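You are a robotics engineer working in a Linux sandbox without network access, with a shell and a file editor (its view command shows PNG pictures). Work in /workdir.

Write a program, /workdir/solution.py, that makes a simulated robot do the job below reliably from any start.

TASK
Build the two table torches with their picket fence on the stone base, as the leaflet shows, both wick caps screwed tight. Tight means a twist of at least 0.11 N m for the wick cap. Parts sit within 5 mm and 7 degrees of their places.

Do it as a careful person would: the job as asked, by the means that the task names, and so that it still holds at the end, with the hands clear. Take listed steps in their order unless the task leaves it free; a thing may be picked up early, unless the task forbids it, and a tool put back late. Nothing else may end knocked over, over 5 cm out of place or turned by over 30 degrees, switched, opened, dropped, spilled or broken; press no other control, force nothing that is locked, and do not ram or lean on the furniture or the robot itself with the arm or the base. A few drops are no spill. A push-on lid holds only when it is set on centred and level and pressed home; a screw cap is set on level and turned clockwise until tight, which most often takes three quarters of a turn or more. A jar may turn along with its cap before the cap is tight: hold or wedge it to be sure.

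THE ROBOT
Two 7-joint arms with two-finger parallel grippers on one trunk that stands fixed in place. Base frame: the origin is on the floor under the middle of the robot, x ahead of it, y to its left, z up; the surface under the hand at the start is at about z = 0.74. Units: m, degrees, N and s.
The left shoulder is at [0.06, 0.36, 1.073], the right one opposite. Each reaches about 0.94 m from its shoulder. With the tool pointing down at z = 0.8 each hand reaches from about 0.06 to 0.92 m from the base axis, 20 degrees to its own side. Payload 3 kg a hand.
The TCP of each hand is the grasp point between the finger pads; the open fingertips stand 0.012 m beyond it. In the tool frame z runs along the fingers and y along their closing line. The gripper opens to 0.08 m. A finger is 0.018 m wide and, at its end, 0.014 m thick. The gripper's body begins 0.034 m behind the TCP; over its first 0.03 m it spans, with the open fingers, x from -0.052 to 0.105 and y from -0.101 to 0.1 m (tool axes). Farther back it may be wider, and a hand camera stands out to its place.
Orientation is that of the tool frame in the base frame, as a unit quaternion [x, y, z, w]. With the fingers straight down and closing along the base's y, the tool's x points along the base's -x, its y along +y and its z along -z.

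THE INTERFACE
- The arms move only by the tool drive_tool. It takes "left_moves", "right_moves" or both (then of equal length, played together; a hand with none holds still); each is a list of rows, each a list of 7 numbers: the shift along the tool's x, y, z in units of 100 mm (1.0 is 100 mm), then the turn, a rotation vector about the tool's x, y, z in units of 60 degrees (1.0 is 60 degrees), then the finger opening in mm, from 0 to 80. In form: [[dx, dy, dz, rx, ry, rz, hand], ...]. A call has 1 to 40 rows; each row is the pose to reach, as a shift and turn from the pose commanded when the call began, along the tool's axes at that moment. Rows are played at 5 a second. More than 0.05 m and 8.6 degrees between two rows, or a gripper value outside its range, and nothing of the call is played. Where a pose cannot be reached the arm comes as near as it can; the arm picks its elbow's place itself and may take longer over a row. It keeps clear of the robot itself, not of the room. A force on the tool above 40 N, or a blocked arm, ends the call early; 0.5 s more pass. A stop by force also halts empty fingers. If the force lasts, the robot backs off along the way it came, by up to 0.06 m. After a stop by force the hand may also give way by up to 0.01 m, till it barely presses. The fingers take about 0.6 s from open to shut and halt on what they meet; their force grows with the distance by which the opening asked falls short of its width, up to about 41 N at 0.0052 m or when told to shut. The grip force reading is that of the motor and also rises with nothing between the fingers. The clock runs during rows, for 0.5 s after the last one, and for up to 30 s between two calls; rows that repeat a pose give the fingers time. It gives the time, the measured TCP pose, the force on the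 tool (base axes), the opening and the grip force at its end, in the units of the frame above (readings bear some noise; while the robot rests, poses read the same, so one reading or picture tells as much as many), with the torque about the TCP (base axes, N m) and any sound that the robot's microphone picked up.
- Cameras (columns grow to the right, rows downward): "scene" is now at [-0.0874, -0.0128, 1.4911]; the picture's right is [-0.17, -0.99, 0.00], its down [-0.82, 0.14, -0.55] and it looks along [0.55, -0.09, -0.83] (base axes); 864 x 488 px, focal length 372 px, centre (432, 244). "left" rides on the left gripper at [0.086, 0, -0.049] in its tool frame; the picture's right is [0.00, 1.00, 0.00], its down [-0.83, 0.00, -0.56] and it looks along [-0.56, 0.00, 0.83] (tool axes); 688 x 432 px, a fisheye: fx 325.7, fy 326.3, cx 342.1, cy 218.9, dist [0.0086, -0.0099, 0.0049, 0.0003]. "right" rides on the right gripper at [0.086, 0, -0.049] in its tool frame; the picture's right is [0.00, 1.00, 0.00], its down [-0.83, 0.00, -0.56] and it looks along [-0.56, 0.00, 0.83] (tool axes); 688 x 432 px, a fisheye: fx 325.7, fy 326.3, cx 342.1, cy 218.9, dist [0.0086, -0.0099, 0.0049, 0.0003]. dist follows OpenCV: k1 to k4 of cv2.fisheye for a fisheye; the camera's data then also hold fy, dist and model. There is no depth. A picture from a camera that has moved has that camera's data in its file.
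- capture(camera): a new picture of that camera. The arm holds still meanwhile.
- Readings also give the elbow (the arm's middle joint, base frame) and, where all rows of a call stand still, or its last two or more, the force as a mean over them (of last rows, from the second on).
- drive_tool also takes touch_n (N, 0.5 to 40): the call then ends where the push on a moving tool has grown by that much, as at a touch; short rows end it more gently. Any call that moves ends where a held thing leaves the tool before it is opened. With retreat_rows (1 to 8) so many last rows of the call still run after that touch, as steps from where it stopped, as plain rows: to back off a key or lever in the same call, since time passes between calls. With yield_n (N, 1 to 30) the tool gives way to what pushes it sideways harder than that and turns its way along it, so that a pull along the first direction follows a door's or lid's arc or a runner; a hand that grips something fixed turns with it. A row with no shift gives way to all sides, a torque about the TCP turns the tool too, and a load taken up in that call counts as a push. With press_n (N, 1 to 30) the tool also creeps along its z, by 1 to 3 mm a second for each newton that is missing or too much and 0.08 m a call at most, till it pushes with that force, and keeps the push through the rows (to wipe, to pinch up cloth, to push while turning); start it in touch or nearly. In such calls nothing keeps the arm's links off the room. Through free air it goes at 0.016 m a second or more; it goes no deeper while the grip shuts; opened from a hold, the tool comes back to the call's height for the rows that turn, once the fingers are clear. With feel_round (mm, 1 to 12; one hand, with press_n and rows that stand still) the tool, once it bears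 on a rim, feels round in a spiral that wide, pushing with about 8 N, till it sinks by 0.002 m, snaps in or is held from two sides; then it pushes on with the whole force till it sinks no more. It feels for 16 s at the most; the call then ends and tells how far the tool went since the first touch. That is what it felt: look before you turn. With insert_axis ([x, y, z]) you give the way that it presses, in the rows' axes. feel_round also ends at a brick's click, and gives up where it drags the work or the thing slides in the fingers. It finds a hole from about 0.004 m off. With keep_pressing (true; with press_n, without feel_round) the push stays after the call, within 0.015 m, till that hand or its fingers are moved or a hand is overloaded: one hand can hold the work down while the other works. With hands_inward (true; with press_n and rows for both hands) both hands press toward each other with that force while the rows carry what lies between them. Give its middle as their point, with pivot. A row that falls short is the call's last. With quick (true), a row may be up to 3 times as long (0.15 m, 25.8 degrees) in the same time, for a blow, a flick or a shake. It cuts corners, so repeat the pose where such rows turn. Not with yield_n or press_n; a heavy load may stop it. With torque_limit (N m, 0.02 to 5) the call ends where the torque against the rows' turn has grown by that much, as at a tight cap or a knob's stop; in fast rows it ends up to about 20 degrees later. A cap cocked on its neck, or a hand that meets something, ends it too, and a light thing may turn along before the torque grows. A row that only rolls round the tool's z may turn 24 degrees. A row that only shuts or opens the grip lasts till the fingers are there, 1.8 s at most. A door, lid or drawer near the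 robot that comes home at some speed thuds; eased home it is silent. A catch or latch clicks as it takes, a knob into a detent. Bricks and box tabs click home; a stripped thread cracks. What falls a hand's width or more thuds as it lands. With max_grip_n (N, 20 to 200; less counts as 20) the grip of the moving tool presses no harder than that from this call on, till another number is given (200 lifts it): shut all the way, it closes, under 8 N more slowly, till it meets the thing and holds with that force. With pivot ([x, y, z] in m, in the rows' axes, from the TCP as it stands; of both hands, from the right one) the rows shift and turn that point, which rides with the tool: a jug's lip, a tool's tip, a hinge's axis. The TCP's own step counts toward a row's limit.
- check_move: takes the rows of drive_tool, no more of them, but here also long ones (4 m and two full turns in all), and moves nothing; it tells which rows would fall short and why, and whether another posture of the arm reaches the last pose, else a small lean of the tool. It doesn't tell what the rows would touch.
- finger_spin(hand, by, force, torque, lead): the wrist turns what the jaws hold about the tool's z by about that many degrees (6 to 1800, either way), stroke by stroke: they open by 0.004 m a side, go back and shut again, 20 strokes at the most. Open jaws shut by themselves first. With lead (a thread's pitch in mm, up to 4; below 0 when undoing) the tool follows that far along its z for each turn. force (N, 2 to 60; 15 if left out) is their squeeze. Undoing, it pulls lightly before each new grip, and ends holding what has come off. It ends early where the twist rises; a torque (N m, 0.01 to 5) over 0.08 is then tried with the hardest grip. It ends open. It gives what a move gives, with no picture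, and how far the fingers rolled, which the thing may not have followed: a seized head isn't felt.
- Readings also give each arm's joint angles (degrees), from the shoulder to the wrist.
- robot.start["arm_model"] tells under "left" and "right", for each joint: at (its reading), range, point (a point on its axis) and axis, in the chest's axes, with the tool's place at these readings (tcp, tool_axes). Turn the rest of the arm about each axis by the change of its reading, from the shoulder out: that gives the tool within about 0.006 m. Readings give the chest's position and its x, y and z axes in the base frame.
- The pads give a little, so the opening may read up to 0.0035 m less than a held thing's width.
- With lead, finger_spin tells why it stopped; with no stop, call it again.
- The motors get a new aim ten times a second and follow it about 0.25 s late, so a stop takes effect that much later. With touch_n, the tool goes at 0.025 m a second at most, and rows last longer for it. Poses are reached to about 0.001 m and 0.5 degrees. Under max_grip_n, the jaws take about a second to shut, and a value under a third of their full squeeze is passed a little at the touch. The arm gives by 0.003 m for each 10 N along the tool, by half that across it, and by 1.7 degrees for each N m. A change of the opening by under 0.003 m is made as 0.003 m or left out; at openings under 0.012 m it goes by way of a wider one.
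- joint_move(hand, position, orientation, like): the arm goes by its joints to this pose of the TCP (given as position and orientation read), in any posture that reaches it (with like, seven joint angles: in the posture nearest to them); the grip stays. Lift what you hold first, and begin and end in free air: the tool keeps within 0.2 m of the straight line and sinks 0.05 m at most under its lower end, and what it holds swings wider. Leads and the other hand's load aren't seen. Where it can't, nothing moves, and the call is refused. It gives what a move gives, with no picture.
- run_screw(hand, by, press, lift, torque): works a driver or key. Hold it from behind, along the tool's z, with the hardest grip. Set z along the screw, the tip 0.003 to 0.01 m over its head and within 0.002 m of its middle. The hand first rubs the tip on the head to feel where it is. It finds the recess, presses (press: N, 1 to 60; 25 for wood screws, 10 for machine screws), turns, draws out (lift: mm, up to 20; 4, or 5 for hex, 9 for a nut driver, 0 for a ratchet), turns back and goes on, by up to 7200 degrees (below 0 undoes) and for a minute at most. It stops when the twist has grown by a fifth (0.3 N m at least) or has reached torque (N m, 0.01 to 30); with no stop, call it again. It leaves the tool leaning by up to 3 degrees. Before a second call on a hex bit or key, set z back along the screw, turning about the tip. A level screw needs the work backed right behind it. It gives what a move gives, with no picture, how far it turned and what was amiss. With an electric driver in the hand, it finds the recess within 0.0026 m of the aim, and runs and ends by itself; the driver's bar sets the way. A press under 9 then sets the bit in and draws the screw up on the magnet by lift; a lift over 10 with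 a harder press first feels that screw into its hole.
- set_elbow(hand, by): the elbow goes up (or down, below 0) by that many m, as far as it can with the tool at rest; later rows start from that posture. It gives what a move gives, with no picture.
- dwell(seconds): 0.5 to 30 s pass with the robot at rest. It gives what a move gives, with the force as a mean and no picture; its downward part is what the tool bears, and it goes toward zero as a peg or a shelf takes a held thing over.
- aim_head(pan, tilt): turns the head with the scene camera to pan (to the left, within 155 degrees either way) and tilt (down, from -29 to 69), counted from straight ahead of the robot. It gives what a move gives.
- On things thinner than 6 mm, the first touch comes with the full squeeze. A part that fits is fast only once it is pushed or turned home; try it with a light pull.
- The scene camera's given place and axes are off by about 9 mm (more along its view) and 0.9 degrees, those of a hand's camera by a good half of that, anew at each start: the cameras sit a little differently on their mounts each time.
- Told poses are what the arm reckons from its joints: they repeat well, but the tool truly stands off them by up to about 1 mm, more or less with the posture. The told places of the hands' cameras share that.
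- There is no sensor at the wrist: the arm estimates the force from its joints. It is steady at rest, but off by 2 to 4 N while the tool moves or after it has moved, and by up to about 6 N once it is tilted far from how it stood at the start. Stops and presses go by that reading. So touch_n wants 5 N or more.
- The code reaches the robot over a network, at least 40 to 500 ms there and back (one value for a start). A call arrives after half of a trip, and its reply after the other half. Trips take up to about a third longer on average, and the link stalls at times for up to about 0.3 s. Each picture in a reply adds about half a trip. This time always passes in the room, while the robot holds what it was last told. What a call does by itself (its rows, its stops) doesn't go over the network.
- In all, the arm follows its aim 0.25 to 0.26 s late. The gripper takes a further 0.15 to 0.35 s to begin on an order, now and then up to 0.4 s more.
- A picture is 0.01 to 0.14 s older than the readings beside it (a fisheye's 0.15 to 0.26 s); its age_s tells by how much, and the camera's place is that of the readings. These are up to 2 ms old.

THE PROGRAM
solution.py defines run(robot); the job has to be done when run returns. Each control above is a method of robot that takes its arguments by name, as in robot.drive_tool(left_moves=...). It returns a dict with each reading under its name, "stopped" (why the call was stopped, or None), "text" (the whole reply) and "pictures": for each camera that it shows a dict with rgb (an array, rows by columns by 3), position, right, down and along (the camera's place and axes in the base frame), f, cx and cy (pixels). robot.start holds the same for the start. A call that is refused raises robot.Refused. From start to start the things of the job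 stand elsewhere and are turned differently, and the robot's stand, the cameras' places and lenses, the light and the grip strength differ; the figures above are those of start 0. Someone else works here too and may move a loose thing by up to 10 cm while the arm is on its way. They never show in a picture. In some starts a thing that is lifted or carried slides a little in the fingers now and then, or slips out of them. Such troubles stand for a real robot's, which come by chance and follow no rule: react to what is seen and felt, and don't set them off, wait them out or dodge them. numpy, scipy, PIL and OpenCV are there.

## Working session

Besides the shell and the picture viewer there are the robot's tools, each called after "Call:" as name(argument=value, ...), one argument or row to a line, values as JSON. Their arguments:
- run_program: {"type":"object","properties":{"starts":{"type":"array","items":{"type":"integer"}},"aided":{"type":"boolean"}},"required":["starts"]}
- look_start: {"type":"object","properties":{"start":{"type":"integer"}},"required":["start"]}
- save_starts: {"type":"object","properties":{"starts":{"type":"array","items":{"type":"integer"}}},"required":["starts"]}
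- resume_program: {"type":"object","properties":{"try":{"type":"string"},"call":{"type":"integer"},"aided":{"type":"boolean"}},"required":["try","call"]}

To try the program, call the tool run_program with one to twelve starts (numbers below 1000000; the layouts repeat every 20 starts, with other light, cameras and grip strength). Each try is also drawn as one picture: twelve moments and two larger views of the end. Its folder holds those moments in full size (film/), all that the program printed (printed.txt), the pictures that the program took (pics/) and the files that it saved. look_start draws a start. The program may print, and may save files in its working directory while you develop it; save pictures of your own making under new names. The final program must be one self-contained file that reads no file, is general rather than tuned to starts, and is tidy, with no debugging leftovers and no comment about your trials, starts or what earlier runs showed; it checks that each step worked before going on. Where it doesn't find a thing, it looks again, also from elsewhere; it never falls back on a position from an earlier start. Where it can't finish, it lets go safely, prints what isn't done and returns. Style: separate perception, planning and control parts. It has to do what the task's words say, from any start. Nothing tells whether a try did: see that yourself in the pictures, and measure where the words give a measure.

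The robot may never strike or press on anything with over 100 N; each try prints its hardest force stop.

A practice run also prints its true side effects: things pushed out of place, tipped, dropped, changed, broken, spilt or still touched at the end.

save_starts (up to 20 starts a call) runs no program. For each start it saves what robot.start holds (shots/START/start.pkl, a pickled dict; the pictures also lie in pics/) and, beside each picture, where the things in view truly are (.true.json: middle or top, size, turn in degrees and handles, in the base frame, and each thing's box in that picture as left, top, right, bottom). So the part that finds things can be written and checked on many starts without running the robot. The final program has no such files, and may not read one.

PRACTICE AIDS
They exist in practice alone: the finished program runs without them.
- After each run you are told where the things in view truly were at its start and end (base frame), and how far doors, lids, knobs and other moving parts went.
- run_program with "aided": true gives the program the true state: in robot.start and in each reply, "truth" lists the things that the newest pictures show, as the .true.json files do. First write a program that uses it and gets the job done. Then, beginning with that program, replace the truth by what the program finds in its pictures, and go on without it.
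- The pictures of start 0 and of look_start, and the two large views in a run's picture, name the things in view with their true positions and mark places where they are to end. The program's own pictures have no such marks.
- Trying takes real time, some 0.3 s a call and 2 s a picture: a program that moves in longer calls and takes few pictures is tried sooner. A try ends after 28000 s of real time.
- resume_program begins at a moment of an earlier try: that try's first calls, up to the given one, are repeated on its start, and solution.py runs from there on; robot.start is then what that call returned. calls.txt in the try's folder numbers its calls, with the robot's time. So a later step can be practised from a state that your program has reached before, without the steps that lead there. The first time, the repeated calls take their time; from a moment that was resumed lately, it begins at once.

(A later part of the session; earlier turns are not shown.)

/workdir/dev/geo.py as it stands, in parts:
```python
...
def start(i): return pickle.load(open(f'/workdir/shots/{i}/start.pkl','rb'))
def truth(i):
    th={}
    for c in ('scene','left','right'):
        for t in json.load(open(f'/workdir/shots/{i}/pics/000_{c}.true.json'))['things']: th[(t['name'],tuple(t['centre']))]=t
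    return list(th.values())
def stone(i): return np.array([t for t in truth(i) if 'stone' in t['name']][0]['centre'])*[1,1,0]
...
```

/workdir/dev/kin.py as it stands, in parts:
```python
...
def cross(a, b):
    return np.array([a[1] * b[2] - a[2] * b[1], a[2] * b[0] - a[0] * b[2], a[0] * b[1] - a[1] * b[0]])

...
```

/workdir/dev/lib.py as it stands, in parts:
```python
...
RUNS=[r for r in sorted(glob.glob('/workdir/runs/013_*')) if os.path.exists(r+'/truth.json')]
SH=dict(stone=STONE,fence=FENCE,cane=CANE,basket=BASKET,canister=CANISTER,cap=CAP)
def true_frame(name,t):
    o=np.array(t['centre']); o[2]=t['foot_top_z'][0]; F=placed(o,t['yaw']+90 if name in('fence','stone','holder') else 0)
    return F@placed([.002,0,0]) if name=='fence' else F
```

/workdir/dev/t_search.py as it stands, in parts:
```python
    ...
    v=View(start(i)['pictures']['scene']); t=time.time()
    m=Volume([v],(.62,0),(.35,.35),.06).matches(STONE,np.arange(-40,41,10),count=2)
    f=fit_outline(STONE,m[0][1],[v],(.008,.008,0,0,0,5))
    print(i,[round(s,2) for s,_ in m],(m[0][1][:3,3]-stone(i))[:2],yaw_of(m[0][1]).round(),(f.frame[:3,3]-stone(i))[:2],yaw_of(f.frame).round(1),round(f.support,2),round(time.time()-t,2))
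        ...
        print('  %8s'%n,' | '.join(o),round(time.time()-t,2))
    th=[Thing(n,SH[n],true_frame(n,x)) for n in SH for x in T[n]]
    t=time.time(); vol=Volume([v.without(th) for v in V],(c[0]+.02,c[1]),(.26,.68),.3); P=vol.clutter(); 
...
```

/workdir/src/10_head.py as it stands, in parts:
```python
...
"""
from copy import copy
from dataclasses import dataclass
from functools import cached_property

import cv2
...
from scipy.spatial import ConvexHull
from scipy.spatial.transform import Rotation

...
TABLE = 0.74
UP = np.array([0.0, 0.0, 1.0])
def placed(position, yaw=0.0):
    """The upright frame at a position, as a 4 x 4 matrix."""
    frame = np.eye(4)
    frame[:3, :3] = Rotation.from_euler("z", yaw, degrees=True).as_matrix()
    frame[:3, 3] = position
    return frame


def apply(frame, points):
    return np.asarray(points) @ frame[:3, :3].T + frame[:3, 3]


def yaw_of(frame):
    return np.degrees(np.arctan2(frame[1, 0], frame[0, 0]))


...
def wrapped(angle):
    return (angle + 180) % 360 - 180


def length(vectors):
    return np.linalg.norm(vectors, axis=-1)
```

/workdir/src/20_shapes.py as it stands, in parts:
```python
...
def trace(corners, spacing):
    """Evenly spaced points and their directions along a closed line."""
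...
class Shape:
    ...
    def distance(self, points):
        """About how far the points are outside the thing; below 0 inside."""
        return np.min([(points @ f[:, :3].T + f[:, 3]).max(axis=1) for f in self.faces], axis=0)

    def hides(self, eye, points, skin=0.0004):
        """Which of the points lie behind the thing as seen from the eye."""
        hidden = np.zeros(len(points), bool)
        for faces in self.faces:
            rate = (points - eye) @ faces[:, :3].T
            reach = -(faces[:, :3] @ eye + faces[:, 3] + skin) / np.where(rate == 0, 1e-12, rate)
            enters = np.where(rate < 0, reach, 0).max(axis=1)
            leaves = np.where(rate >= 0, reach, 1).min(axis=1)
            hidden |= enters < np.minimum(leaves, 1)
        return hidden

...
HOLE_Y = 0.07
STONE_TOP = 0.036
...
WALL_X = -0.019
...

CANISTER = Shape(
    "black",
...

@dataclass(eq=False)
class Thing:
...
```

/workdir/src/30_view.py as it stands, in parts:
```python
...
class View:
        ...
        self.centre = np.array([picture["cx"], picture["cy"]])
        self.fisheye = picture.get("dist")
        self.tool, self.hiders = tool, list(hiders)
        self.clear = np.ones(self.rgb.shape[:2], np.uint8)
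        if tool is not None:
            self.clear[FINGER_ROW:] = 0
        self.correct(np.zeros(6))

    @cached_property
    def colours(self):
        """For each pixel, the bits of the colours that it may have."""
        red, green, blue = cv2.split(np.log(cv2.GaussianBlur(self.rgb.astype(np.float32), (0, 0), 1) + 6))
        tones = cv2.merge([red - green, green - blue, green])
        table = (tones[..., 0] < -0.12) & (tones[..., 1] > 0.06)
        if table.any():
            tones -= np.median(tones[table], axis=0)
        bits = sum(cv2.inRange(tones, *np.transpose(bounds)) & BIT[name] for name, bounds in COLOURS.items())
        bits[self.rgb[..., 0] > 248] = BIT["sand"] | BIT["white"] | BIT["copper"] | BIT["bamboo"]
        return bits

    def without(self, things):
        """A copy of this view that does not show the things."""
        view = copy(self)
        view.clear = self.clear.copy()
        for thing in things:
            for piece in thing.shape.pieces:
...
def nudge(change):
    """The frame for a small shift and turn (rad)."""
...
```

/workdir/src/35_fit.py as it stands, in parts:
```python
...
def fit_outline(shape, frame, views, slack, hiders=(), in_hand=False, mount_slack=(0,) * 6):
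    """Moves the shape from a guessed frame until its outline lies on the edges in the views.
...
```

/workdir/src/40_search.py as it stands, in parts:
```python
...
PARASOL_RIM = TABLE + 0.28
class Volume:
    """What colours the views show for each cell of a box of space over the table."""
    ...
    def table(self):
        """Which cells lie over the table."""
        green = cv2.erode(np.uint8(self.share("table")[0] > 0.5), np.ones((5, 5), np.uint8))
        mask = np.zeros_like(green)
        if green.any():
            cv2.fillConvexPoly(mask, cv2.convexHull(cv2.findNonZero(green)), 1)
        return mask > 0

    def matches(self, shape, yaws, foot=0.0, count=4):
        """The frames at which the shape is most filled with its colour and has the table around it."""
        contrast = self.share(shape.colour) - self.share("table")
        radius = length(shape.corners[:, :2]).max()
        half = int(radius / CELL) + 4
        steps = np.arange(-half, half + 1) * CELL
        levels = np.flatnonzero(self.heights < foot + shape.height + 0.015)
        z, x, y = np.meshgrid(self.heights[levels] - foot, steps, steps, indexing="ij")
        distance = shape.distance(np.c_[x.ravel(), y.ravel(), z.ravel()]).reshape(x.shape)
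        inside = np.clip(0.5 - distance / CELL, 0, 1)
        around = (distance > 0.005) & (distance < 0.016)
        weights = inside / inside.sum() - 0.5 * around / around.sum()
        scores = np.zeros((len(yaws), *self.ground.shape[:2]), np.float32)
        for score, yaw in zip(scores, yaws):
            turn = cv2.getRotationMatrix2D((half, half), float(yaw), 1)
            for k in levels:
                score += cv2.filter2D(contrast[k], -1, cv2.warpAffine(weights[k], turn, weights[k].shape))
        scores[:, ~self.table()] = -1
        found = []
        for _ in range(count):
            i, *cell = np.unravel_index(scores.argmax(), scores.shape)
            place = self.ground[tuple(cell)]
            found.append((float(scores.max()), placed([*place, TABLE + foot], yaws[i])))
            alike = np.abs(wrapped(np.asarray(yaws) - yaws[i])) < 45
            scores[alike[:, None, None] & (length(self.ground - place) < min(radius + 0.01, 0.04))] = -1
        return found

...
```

View /workdir/view/a.png

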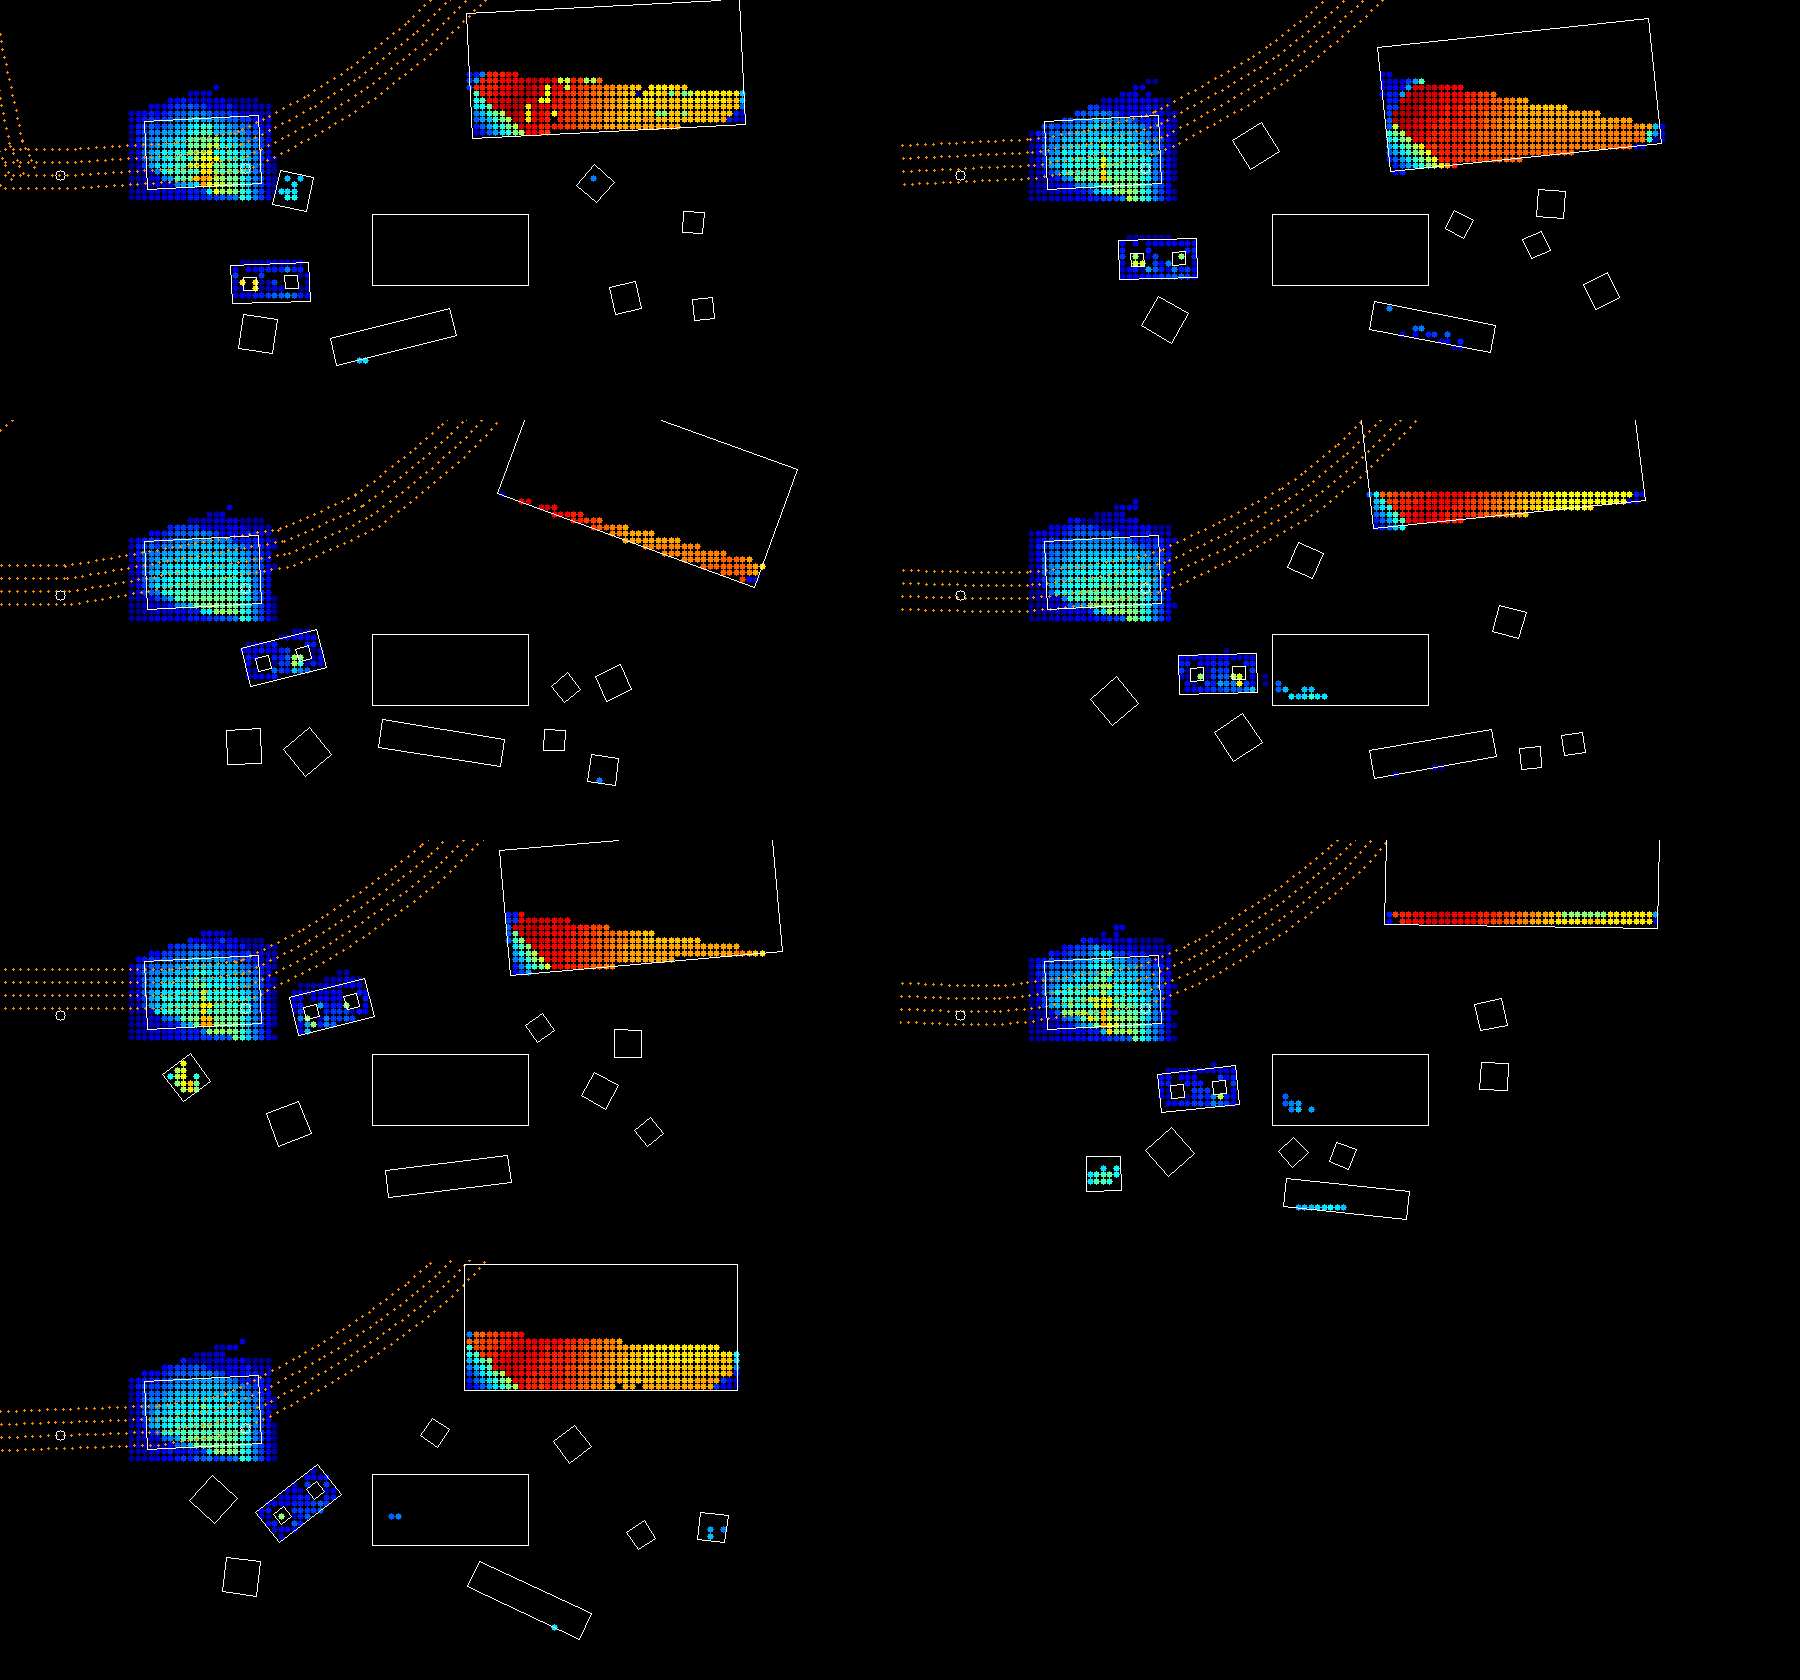

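```bash
cd /workdir
python3 - <<'EOF'
p='src/40_search.py'; s=open(p).read()
s=s.replace("inside / inside.sum() - 0.5 * around / around.sum()","inside / inside.sum() - 0.8 * around / around.sum()")
s=s.replace("< min(radius + 0.01, 0.04))] = -1","< 0.035)] = -1")
open(p,'w').write(s)
p='src/20_shapes.py'; s=open(p).read()
s=s.replace('''    def hides(self''','''    @cached_property
    def balls(self):
        """Small balls (x, y, z, radius) that line the surface from within."""
        axes = [np.arange(low + 0.002, high, 0.008) for low, high in zip(self.corners.min(0), self.corners.max(0))]
        points = np.stack(np.meshgrid(*axes), axis=-1).reshape(-1, 3)
        sparse = np.unique(np.round(self.corners / 0.005), axis=0, return_index=True)[1]
        balls = np.r_[np.c_[points, -self.distance(points)], np.c_[self.corners[sparse], 0 * sparse]]
        return balls[(balls[:, 3] >= 0) & (balls[:, 3] < 0.008)]

    def hides(self''')
i=s.index('@dataclass(eq=False)')
s=s[:i]+'''@dataclass(frozen=True)
class Kind:
    """A kind of part and how it is handled. Heights count from the table."""
    name: str
    shape: Shape
    grip: tuple
    width: float
    opening: float
    entry: float
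    seat: float
    stands: float = 0.0
    round: bool = True


STONE = Kind("stone", STONE_SHAPE, (0, 0, 0), 0.11, 0, entry=0, seat=0, round=False)
CANE = Kind("cane", CANE_SHAPE, (0, 0, 0.124), 0.0192, 0.044, entry=STONE_TOP, seat=0.008, stands=0.006)
FENCE = Kind("fence", FENCE_SHAPE, (WALL_X, 0, 0.062), 0.0081, 0.034, entry=0.148, seat=STONE_TOP, round=False)
BASKET = Kind("basket", BASKET_SHAPE, (0, 0, 0.070), 0.052, 0.075, entry=0.148, seat=0.126)
CANISTER = Kind("canister", CANISTER_SHAPE, (0, 0, 0.057), 0.0406, 0.064, entry=0.214, seat=0.1715)
CAP = Kind("cap", CAP_SHAPE, (0, 0, 0.021), 0.031, 0.054, entry=0.2365, seat=0.2335)
PARTS = {CANE: 2, FENCE: 1, BASKET: 2, CANISTER: 2, CAP: 2}


@dataclass(eq=False)
class Thing:
    kind: Kind
    frame: np.ndarray

    @property
    def shape(self):
        return self.kind.shape

    @property
    def place(self):
        return self.frame[:3, 3]

    def balls(self):
        return np.c_[apply(self.frame, self.shape.balls[:, :3]), self.shape.balls[:, 3]]
'''
import re
head,tail=s[:i],s[i:]
for n in ('STONE','CANE','FENCE','BASKET','CANISTER','CAP'): head=re.sub(r'^%s = Shape'%n,'%s_SHAPE = Shape'%n,head,flags=re.M)
open(p,'w').write(head+tail)
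p='dev/lib.py'; s=open(p).read()
s=s.replace("fit_outline(STONE,","fit_outline(STONE.shape,").replace("SH=dict(stone=STONE,fence=FENCE,cane=CANE,basket=BASKET,canister=CANISTER,cap=CAP)","KD={k.name:k for k in (STONE,*PARTS)}; SH={n:k.shape for n,k in KD.items()}")
open(p,'w').write(s)
p='dev/t_search.py'; s=open(p).read()
s=s.replace("matches(STONE,","matches(STONE.shape,").replace("fit_outline(STONE,","fit_outline(STONE.shape,").replace("Thing(n,SH[n],","Thing(KD[n],")
open(p,'w').write(s)
EOF
cat > src/60_body.py <<'EOF'
# ======================================================================== planning

DOWN = np.diag([-1.0, 1.0, -1.0])
STEP, TURN = 0.047, 8.2
JOINT_MARGIN = 8


@dataclass(frozen=True, eq=False)
class Stance:
    """A pose of the tool. The camera looks toward yaw, and pitch tips the fingers that way."""
    place: np.ndarray
    yaw: float = 0.0
    pitch: float = 0.0

    @cached_property
    def frame(self):
        frame = placed(self.place, self.yaw)
        frame[:3, :3] = frame[:3, :3] @ Rotation.from_euler("y", -self.pitch, degrees=True).as_matrix() @ DOWN
        return frame

    def at(self, height):
        return replace(self, place=np.r_[self.place[:2], height])

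    def raised(self, rise):
        return self.at(self.place[2] + rise)


def glide(start, end, step=STEP, turn=TURN):
    """Frames on the straight way from one frame to another, without the first."""
    shift = end[:3, 3] - start[:3, 3]
    twist = Rotation.from_matrix(start[:3, :3].T @ end[:3, :3]).as_rotvec()
    count = int(np.ceil(max(length(shift) / step, np.degrees(length(twist)) / turn, 1e-6)))
    shares = np.arange(1, count + 1)[:, None] / count
    frames = np.tile(start, (count, 1, 1))
    frames[:, :3, 3] += shares * shift
    frames[:, :3, :3] = start[:3, :3] @ Rotation.from_rotvec(shares * twist).as_matrix()
    return list(frames)


def route(stances, start=None):
    """Frames on the way through the stances, turning the way their yaws count."""
    frames = [stances[0].frame if start is None else start]
    for a, b in zip(stances, stances[1:]):
        legs = max(1, int(np.ceil(abs(b.yaw - a.yaw) / 90)))
        for share in np.arange(1, legs + 1) / legs:
            mix = [x + share * (y - x) for x, y in ((a.place, b.place), (a.yaw, b.yaw), (a.pitch, b.pitch))]
            frames += glide(frames[-1], Stance(*mix).frame)
    return frames[1:]


def hand_boxes(opening, fingers=True):
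    """The hand as boxes in the tool's frame: pairs of a frame and half sizes."""
    spans = [((-0.033, 0.033), (-0.102, 0.102), (-0.130, -0.034)),
             ((-0.052, 0.000), (-0.018, 0.018), (-0.105, -0.034)),
             ((-0.046, 0.046), (-0.085, 0.085), (-0.160, -0.100)),
             ((0.000, 0.110), (-0.023, 0.023), (-0.115, -0.063))]
    for side in (-1, 1) if fingers else ():
        inner = side * opening / 2
        spans += [((-0.009, 0.009), (inner, inner + side * 0.016), (-0.012, 0.0135)),
                  ((-0.011, 0.011), (inner, inner + side * 0.028), (-0.036, -0.012))]
    camera = nudge(np.array([0.0925, 0, -0.0585, 0, np.radians(-34), 0]))
    return [(placed(np.mean(span, axis=1)), np.ptp(span, axis=1) / 2) for span in spans] + [
        (camera, np.array([0.022, 0.022, 0.012]))]


class Kinematics:
    """One arm's joints, and how they follow the tool: by the least change at each step."""

    def __init__(self, start, hand):
        model = start["arm_model"][hand]
        chest, origin = np.array(start["chest axes"]).T, np.array(start["chest position"])
        self.rest, self.range = np.array(model["at"]), np.array(model["range"])
        self.points = np.array(model["point"]) @ chest.T + origin
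        self.axes = np.array(model["axis"]) @ chest.T
        self.axes /= length(self.axes)[:, None]
        self.crosses = np.cross(np.eye(3), self.axes[:, None])
        self.tool = placed(chest @ model["tcp"] + origin)
        self.tool[:3, :3] = Rotation.from_matrix(chest @ np.array(model["tool_axes"]).T).as_matrix()

    def forward(self, joints):
        """The tool's frame, and a point and the axis of each joint."""
        angles = np.radians(joints - self.rest)[:, None, None]
        turns = np.eye(3) + np.sin(angles) * self.crosses + (1 - np.cos(angles)) * self.crosses @ self.crosses
        links = np.tile(np.eye(4), (7, 1, 1))
        links[:, :3, :3] = turns
        links[:, :3, 3] = self.points - np.einsum("nij,nj->ni", turns, self.points)
        for i in range(1, 7):
            links[i] = links[i - 1] @ links[i]
        points = np.einsum("nij,nj->ni", links[:, :3, :3], self.points) + links[:, :3, 3]
        return links[6] @ self.tool, points, np.einsum("nij,nj->ni", links[:, :3, :3], self.axes)

    def follow(self, joints, frames):
        """The joints at each of the frames, or None where the arm would not get there."""
        postures = []
        for frame in frames:
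            for _ in range(3):
                tool, points, axes = self.forward(joints)
                turn = frame[:3, :3] @ tool[:3, :3].T
                miss = np.r_[frame[:3, 3] - tool[:3, 3], (turn - turn.T)[[2, 0, 1], [1, 2, 0]] / 2]
                rates = np.c_[np.cross(axes, tool[:3, 3] - points), axes]
                joints = joints + np.degrees(rates @ np.linalg.solve(rates.T @ rates + 1e-5 * np.eye(6), miss))
            room = min((joints - self.range[:, 0]).min(), (self.range[:, 1] - joints).min())
            if length(miss) > 0.003 or room < JOINT_MARGIN or joints[3] < 45:
                return None
            postures.append(joints)
        return postures

    def reaches(self, frame):
        """A quick test that the pose is not too far from the shoulder."""
        along = frame[:3, 2]
        flange = frame[:3, 3] - 0.207 * along - self.points[0]
        return np.hypot(flange @ along, length(np.cross(flange, along)) - 0.088) < 0.71

    def balls(self, joints):
        """The arm from the elbow to the flange as balls (x, y, z, radius); the elbow is the first."""
        tool, points, axes = self.forward(joints)
        elbow, wrist = points[3], points[4]
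        forearm = [np.r_[elbow + share * (wrist - elbow), radius]
                   for share, radius in ((0, 0.11), (0.3, 0.085), (0.55, 0.085), (0.8, 0.08), (1, 0.065))]
        housing = [np.r_[wrist + side * axes[5], 0.05] for side in (-0.08, 0.08)]
        flange = [np.r_[apply(tool, (0, 0, -back)), 0.052] for back in (0.17, 0.21, 0.25)]
        return np.array(forearm + housing + flange)


class Obstacles:
    """What the robot keeps clear of: balls (x, y, z, radius), the table and the walls at its sides."""

    def __init__(self, balls, sides):
        self.balls, self.sides = balls, sides
        self.high = balls[balls[:, 2] + balls[:, 3] > TABLE + 0.12]

    def from_hand(self, frame, boxes):
        near = self.balls[length(self.balls[:, :3] - frame[:3, 3]) - self.balls[:, 3] < 0.21]
        gaps = [0.1]
        for box, half in boxes:
            box = frame @ box
            extent = np.abs(box[:3, :3]) @ half
            gaps += [box[1, 3] - extent[1] - self.sides[0], self.sides[1] - box[1, 3] - extent[1],
                     (box[2, 3] - extent[2] - TABLE) * (1 if half[0] > 0.02 else 5)]
            if len(near):
                outside = np.abs((near[:, :3] - box[:3, 3]) @ box[:3, :3]) - half
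                gaps.append((length(np.maximum(outside, 0)) - near[:, 3]).min())
        return min(gaps)

    def from_arm(self, balls):
        gaps = [(balls[:, 1] - balls[:, 3] - self.sides[0]).min(), (self.sides[1] - balls[:, 1] - balls[:, 3]).min()]
        if len(self.high):
            gaps.append((cdist(balls[:, :3], self.high[:, :3]) - balls[:, 3:] - self.high[:, 3]).min())
        return min(gaps)
EOF
cat > src/65_plan.py <<'EOF'
SIDES = {"left": 1, "right": -1}
PARK = {hand: Stance(np.array([0.42, 0.37 * side, 1.10])) for hand, side in SIDES.items()}
TRAVEL_Z = 1.055
HOVER = 0.085
HOLD_Z = TABLE + 0.225
SCREW_Z = TABLE + CAP.seat + 0.021
TIGHTEST_GAP = 0.003


def gap_cost(gap):
    return np.inf if gap < TIGHTEST_GAP else 4 * max(0.0, 1 - gap / 0.025) ** 2


@dataclass
class Transfer:
    """How one hand takes a thing to its goal; the lists are the stances of the ways through the air."""
    hand: str
    grasp: Stance
    release: Stance
    to_grasp: list
    to_release: list
    to_park: list
    cost: float


@dataclass
class Screwing:
    """How one hand holds a canister from the side while the other turns its cap from above."""
    holder: str
    to_hold: list
    hold: Stance
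    turner: str
    to_cap: list


class Planner:
    """Chooses hands, grips and ways, by playing them through on the arms' kinematics."""

    def __init__(self, kinematics, parked, world):
        self.kinematics, self.parked, self.world = kinematics, parked, world

    def obstacles(self, hand, things):
        other = opposite(hand)
        gripper = [np.r_[PARK[other].place + (0, y, 0.07), 0.05] for y in (-0.06, 0, 0.06)]
        balls = [self.world.room, self.kinematics[other].balls(self.parked[other]), gripper]
        return Obstacles(np.concatenate(balls + [thing.balls() for thing in things]), self.world.sides)

    def play(self, hand, joints, stances, obstacles, boxes):
        """The cost of going through the stances, and the joints at their end."""
        kinematics, frames = self.kinematics[hand], route(stances)
        postures = kinematics.follow(joints, frames)
        if postures is None:
            return np.inf, None
        gap = min(min(obstacles.from_arm(kinematics.balls(posture)), obstacles.from_hand(frame, boxes))
                  for posture, frame in zip(postures, frames))
        return gap_cost(gap), postures[-1]

    def fly(self, hand, joints, start, ends, obstacles, boxes):
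        """The better way from a stance to those in ends: straight, or round by the robot's side."""
        nearest = min(start.place[0], ends[0].place[0], self.world.stone.place[0] - 0.05)
        detour = [replace(stance, place=np.r_[nearest, stance.place[1:]]) for stance in (start, ends[0])]
        best = (np.inf, None, None)
        for extra, via in ((0.0, []), (0.2, detour)):
            if best[0] > extra:
                cost, reached = self.play(hand, joints, [start, *via, *ends], obstacles, boxes)
                best = min(best, (cost + extra, reached, [*via, ends[0]]), key=lambda way: way[0])
        return best

    def stances(self, hand, kind, frame, pitch, obstacles, boxes):
        """The stances in which the hand can have the thing at this frame, each with its cost."""
        yaws = range(-225, 226, 15) if kind.round else yaw_of(frame) + np.arange(-450, 451, 180)
        for yaw in yaws:
            stance = Stance(apply(frame, kind.grip), yaw, pitch)
            if -120 < -SIDES[hand] * yaw < 230 and self.kinematics[hand].reaches(stance.at(TRAVEL_Z).frame):
                cost = gap_cost(min(obstacles.from_hand(stance.raised(rise).frame, boxes) for rise in (0, 0.04)))
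                if cost < np.inf:
                    yield cost + abs(yaw) / 400, stance

    def transfer(self, thing, goal, others):
        """The best way to take the thing to the goal frame past the other things, or None."""
        kind = thing.kind
        open_hand, body = hand_boxes(kind.opening + 0.004), hand_boxes(0, fingers=False)
        obstacles = {hand: self.obstacles(hand, others) for hand in SIDES}
        options = []
        for hand, pitch in product(SIDES, (0, 12, -12, 24, -24)):
            basic = abs(pitch) / 20 + length(thing.place - PARK[hand].place)
            grasps = list(self.stances(hand, kind, thing.frame, pitch, obstacles[hand], open_hand))
            releases = list(self.stances(hand, kind, goal, pitch, obstacles[hand], body)) if grasps else []
            for (first, grasp), (second, release) in product(grasps, releases):
                turn = release.yaw - grasp.yaw
                if kind.round or abs(wrapped(turn - yaw_of(goal) + yaw_of(thing.frame))) < 1:
                    rest = basic + abs(turn) / 800
                    options.append((first + second + rest, rest, hand, grasp, release))
        best, approaches, failures = None, {}, Counter()
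        for least, rest, hand, grasp, release in sorted(options, key=lambda option: option[0]):
            if best and least >= best.cost - 0.1:
                break
            if grasp not in approaches:
                approaches[grasp] = self.fly(hand, self.parked[hand], PARK[hand],
                                             self.dip(grasp), obstacles[hand], open_hand)
            first, joints, to_grasp = approaches[grasp]
            cost = rest + first + (abs(grasp.yaw) + abs(release.yaw)) / 400
            if cost >= (best.cost if best else np.inf) or failures[release] > 1:
                continue
            second, joints, to_release = self.fly(hand, joints, to_grasp[-1], self.dip(release), obstacles[hand], body)
            if second < np.inf:
                third, _, to_park = self.fly(hand, joints, to_release[-1], [PARK[hand]], obstacles[hand], open_hand)
                cost += second + third
            failures[release] += 1
            if second < np.inf and cost < (best.cost if best else np.inf):
                best = Transfer(hand, grasp, release, to_grasp, to_release, to_park, cost)
        return best

    @staticmethod
    def dip(stance):
        above = stance.at(TRAVEL_Z)
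        return [above, stance.raised(0.03), stance, above]

    def screwing(self, place, others):
        """The best way to hold the canister at this place and turn its cap, or None."""
        best, least = None, np.inf
        for holder, yaw in product(SIDES, (90, 75, 60, 15, 0, -15)):
            turner, yaw = opposite(holder), -SIDES[holder] * yaw
            forward = np.array([np.cos(np.radians(yaw)), np.sin(np.radians(yaw)), 0])
            hold = Stance(np.r_[place[:2], HOLD_Z] - 0.003 * forward, yaw, 90)
            ready = replace(hold, place=hold.place - 0.07 * forward)
            to_hold = [replace(ready.at(TRAVEL_Z), pitch=0), ready.at(TRAVEL_Z), ready]
            first, _ = self.play(holder, self.parked[holder], [PARK[holder], *to_hold, hold],
                                 self.obstacles(holder, others), hand_boxes(0, fingers=False))
            grip = Stance(np.r_[place[:2], SCREW_Z], yaw - SIDES[turner] * 120)
            to_cap = [grip.at(TRAVEL_Z)]
            stroke = [replace(grip, yaw=grip.yaw + turn) for turn in (-45, 45)]
            second, _ = self.play(turner, self.parked[turner], [PARK[turner], *to_cap, grip, *stroke],
                                  self.obstacles(turner, others), hand_boxes(0, fingers=False))
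            cost = first + second + abs(abs(yaw) - 90) / 30
            if cost < least:
                best, least = Screwing(holder, to_hold, hold, turner, to_cap), cost
        return best


def opposite(hand):
    return "left" if hand == "right" else "right"
EOF
python3 - <<'EOF'
p='/workdir/src/10_head.py'; s=open(p).read()
s=s.replace("from copy import copy\nfrom dataclasses import dataclass\nfrom functools import cached_property\n","from collections import Counter\nfrom copy import copy\nfrom dataclasses import dataclass, replace\nfrom functools import cached_property\nfrom itertools import product\n")
s=s.replace("from scipy.spatial.transform","from scipy.spatial.distance import cdist\nfrom scipy.spatial.transform")
open(p,'w').write(s)
EOF
cat > dev/t_plan.py <<'EOF'
from lib import *
from geo import start,truth,stone
from types import SimpleNamespace as NS
def boxpts(F,sx,sy,h):
    g=np.stack(np.meshgrid(np.linspace(-sx/2,sx/2,int(sx/.01)+1),np.linspace(-sy/2,sy/2,int(sy/.01)+1),np.linspace(0,h,int(h/.01)+1)),-1).reshape(-1,3)
    g=g[(np.abs(g[:,0])>sx/2-1e-6)|(np.abs(g[:,1])>sy/2-1e-6)|(g[:,2]>h-1e-6)]; return apply(F,g)
def synth(i,shift=(0,0)):
    T={}
    for t in truth(i): t=dict(t); t['centre']=np.array(t['centre'])+[*shift,0]; T.setdefault(t['name'].split()[-1],[]).append(t)
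    c=T['stone'][0]['centre']; P=[]
    for n,h in (('leaflet',.25),('holder',.03)):
        t=T[n][0]; P.append(boxpts(placed([*t['centre'][:2],TABLE],t['yaw']),*t['size'][:2],h))
    P.append(boxpts(placed([c[0]+.15,c[1]+.38,TABLE]),.14,.22,.02)); P.append(boxpts(placed([c[0]+.15,c[1]+.38,TABLE]),.11,.18,.12))
    rim,d=trace(np.array([(.105,.7,0),(.116,.314,0),(.2,.2,0),(.568,-.234,0),(.9,.7,0)])+[c[0],c[1],PARASOL_RIM],.012)
    P+=[rim+r*(np.cross(UP,d)+UP) for r in (0,.02,.04,.06)]
    P=np.concatenate(P); P=P[P[:,0]<c[0]+.3]
    w=NS(room=np.c_[P,np.full(len(P),.003)],sides=(c[1]-.535,c[1]+.62),stone=Thing(STONE,true_frame('stone',T['stone'][0])))
    w.loose=[Thing(k,true_frame(k.name,t)) for k in PARTS for t in T.get(k.name,[])]
    st=start(i); K={h:Kinematics(st,h) for h in SIDES}; parked={}
    for h in SIDES:
        q=np.array(st[h+'_joint angles']); parked[h]=K[h].follow(q,glide(K[h].forward(q)[0],PARK[h].frame))[-1]
    return w,Planner(K,parked,w)
if __name__=='__main__':
  for i in map(int,sys.argv[1:]):
    w,pl=synth(i); built=[w.stone]; loose=list(w.loose); print('start',i,w.stone.place[:2],len(loose),pl.parked['right'].round())
    for k in PARTS:
        for th,y in zip(sorted([t for t in loose if t.kind is k],key=lambda t:-t.place[1]),(HOLE_Y,-HOLE_Y) if k.round else (0,)):
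            goal=w.stone.frame@placed([0,y,k.seat]); loose.remove(th); t=time.time(); p=pl.transfer(th,goal,built+loose)
            print('  %8s'%k.name,(th.place-w.stone.place)[:2].round(2),'NONE' if p is None else '%5s pitch %3d yaw %4d %4d cost %.2f via %d%d%d'%(p.hand,p.grasp.pitch,p.grasp.yaw,p.release.yaw,p.cost,len(p.to_grasp)>1,len(p.to_release)>1,len(p.to_park)>1),'%.1fs'%(time.time()-t),end='')
            built.append(Thing(k,goal))
            if k is CAP:
                t=time.time(); s=pl.screwing(goal[:3,3],built+loose); print('  screw',s and (s.holder,s.hold.yaw,s.to_cap[0].yaw),'%.1fs'%(time.time()-t),end='')
            print()
EOF
cd dev; python3 t_plan.py 0 7 18 9
```

```text
start 0 [ 0.45 -0.02] 9 [  1. -35.  -2. 148.  -1.  67.  -0.]
      cane [-0.05  0.31]  left pitch   0 yaw   75    0 cost 0.65 via 000 0.8s
      cane [-0.05  0.24]  left pitch   0 yaw    0    0 cost 0.38 via 000 0.9s
     fence [-0.13  0.09]  left pitch   0 yaw  -76  -90 cost 4.00 via 000 0.1s
    basket [-0.13  0.3 ]  left pitch -24 yaw    0    0 cost 1.59 via 000 2.8s
    basket [0.09 0.24] NONE 2.3s
  canister [ 0.1  -0.22] right pitch   0 yaw    0    0 cost 0.42 via 000 0.6s
  canister [-0.07 -0.27] right pitch -12 yaw    0    0 cost 0.97 via 000 1.3s
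       cap [ 0.04 -0.37] right pitch   0 yaw    0    0 cost 0.37 via 000 0.4s  screw ('left', -90, 30) 0.7s
       cap [-0.09 -0.39] right pitch -12 yaw    0    0 cost 1.10 via 000 0.6s  screw ('right', 90, -30) 0.7sTraceback (most recent call last):
  File "/workdir/dev/t_plan.py", line 25, in <module>
    w,pl=synth(i); built=[w.stone]; loose=list(w.loose); print('start',i,w.stone.place[:2],len(loose),pl.parked['right'].round())
         ~~~~~^^^
  File "/workdir/dev/t_plan.py", line 12, in synth
    t=T[n][0]; P.append(boxpts(placed([*t['centre'][:2],TABLE],t['yaw']),*t['size'][:2],h))
      ~^^^
KeyError: 'leaflet'
```

```bash
cd /workdir; python3 - <<'EOF'
p='src/65_plan.py'; s=open(p).read()
s=s.replace('PARK = {hand: Stance(np.array([0.42, 0.37 * side, 1.10])) for hand, side in SIDES.items()}\n','')
s=s.replace('''    def __init__(self, kinematics, parked, world):
        self.kinematics, self.parked, self.world = kinematics, parked, world
''','''    def __init__(self, arms, world):
        self.world = world
        self.kinematics = {hand: arm.kinematics for hand, arm in arms.items()}
        self.park = {hand: arm.park for hand, arm in arms.items()}
        self.parked = {hand: arm.parked for hand, arm in arms.items()}
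''').replace("PARK[","self.park[")
s=s.replace('''def gap_cost(gap):''','''def park_stance(hand, stone):
    return Stance(np.array([min(stone[0] + 0.02, 0.55), 0.37 * SIDES[hand], 1.08]))


def gap_cost(gap):''')
open(p,'w').write(s)
p='dev/t_plan.py'; s=open(p).read()
s=s.replace("    c=T['stone'][0]['centre']; P=[]","    c=T['stone'][0]['centre']; P=[]; T.setdefault('leaflet',[dict(centre=c+[.32,-.27,0],yaw=-90,size=[.42,.193])])")
s=s.replace("PARK[h].frame))[-1]","park_stance(h,c).frame))[-1]").replace("Planner(K,parked,w)","Planner({h:NS(kinematics=K[h],park=park_stance(h,c),parked=parked[h]) for h in SIDES},w)")
s=s.replace("P.append(boxpts(placed([c[0]+.15,c[1]+.38,TABLE]),.11,.18,.12))","u=np.random.default_rng(0).normal(size=(1200,3)); P.append(u/length(u)[:,None]*[.06,.095,.07]+[c[0]+.145,c[1]+.38,.80])")
open(p,'w').write(s)
EOF
cd dev; cat > t_dbg.py <<'EOF'
from t_plan import *
def explain(pl,hand,stances,others,boxes,q=None):
    K=pl.kinematics[hand]; ob=pl.obstacles(hand,others); q=pl.parked[hand] if q is None else q
    for f in route(stances):
        r=K.follow(q,[f])
        if r is None: print('  fail at',f[:3,3],q.round()); return
        q=r[0]; b=K.balls(q); print('  ',f[:3,3].round(3),q.round(),'elbow',b[0,:3].round(2),'arm %.3f hand %.3f'%(ob.from_arm(b),ob.from_hand(f,boxes)))
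if __name__=='__main__':
    w,pl=synth(0)
    for th in [t for t in w.loose if t.kind is BASKET]:
        others=[w.stone]+[t for t in w.loose if t is not th and t.kind not in (CANE,FENCE)]; ob=pl.obstacles('left',others); bx=hand_boxes(.079)
        for pitch in (0,12,24): print(th.place,pitch,[int(1000*ob.from_hand(Stance(apply(th.frame,BASKET.grip),y,pitch).frame,bx)) for y in range(-210,121,15)])
        explain(pl,'left',[pl.park['left'],*pl.dip(Stance(apply(th.frame,BASKET.grip),0,0))[:3]],others,bx)
EOF
python3 t_dbg.py
```

```text
[0.321 0.275 0.74 ] 0 [25, 33, 42, 34, 26, 23, 23, 23, 23, 23, 23, 23, 25, 33, 42, 34, 26, 23, 23, 23, 23, 23, 23]
[0.321 0.275 0.74 ] 12 [25, 34, 44, 35, 26, 22, 21, 22, 22, 21, 22, 24, 26, 33, 41, 34, 27, 24, 22, 21, 22, 22, 21]
[0.321 0.275 0.74 ] 24 [26, 27, 27, 27, 27, 22, 21, 21, 21, 21, 21, 22, 28, 34, 41, 34, 29, 23, 21, 21, 21, 21, 21]
   [0.433 0.346 1.074] [  7. -31.  -5. 149.  -3.  62.   4.] elbow [-0.03  0.38  1.39] arm 0.112 hand 0.100
   [0.396 0.322 1.068] [  9. -38.  -2. 155.  -1.  63.   8.] elbow [-0.07  0.38  1.37] arm 0.108 hand 0.100
   [0.358 0.299 1.061] [ 11. -45.   1. 160.   1.  65.  11.] elbow [-0.1   0.39  1.35] arm 0.101 hand 0.100
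   [0.321 0.275 1.055] [ 14. -53.   4. 165.   4.  68.  15.] elbow [-0.14  0.4   1.33] arm 0.089 hand 0.100
  fail at [0.321 0.275 1.012] [ 14. -53.   4. 165.   4.  68.  15.]
[0.541 0.221 0.74 ] 0 [-3, -3, -3, 2, 2, -3, -3, -3, -2, 7, -3, -3, -3, -3, -3, 2, 17, 16, 18, 16, 17, 7, -3]
[0.541 0.221 0.74 ] 12 [-3, -3, -3, -3, -3, -3, -3, -3, -3, 0, -3, -3, -3, -3, -3, 12, 28, 28, 30, 28, 28, 15, 3]
[0.541 0.221 0.74 ] 24 [-3, -3, -3, -3, -3, -3, -3, -3, -3, -3, -3, -3, -3, -3, 3, 15, 29, 36, 28, 29, 27, 13, 5]
   [0.488 0.333 1.074] [  8. -21.  -4. 140.  -2.  61.   5.] elbow [0.03 0.37 1.4 ] arm 0.119 hand 0.074
   [0.506 0.296 1.068] [ 10. -16.  -2. 137.  -1.  59.   9.] elbow [0.05 0.36 1.4 ] arm 0.126 hand 0.057
   [0.523 0.258 1.061] [ 12. -12.   1. 133.   0.  58.  12.] elbow [0.08 0.36 1.4 ] arm 0.133 hand 0.040
   [0.541 0.221 1.055] [ 13.  -7.   3. 129.   0.  58.  16.] elbow [0.1  0.35 1.4 ] arm 0.132 hand 0.029
   [0.541 0.221 1.012] [ 13.  -4.   3. 132.   0.  51.  16.] elbow [0.12 0.34 1.39] arm 0.101 hand 0.009
   [0.541 0.221 0.969] [ 13.   0.   3. 135.  -0.  45.  16.] elbow [0.14 0.34 1.39] arm 0.075 hand -0.003
   [0.541 0.221 0.926] [ 13.   5.   3. 137.  -0.  39.  16.] elbow [0.16 0.33 1.38] arm 0.044 hand -0.003
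   [0.541 0.221 0.883] [ 13.  10.   3. 137.  -1.  33.  17.] elbow [0.19 0.32 1.37] arm 0.017 hand -0.003
   [0.541 0.221 0.84 ] [ 13.  16.   3. 137.  -2.  27.  17.] elbow [0.22 0.32 1.35] arm 0.009 hand 0.010
   [0.541 0.221 0.81 ] [ 14.  21.   2. 137.  -2.  23.  18.] elbow [0.24 0.31 1.34] arm 0.009 hand -0.003
```

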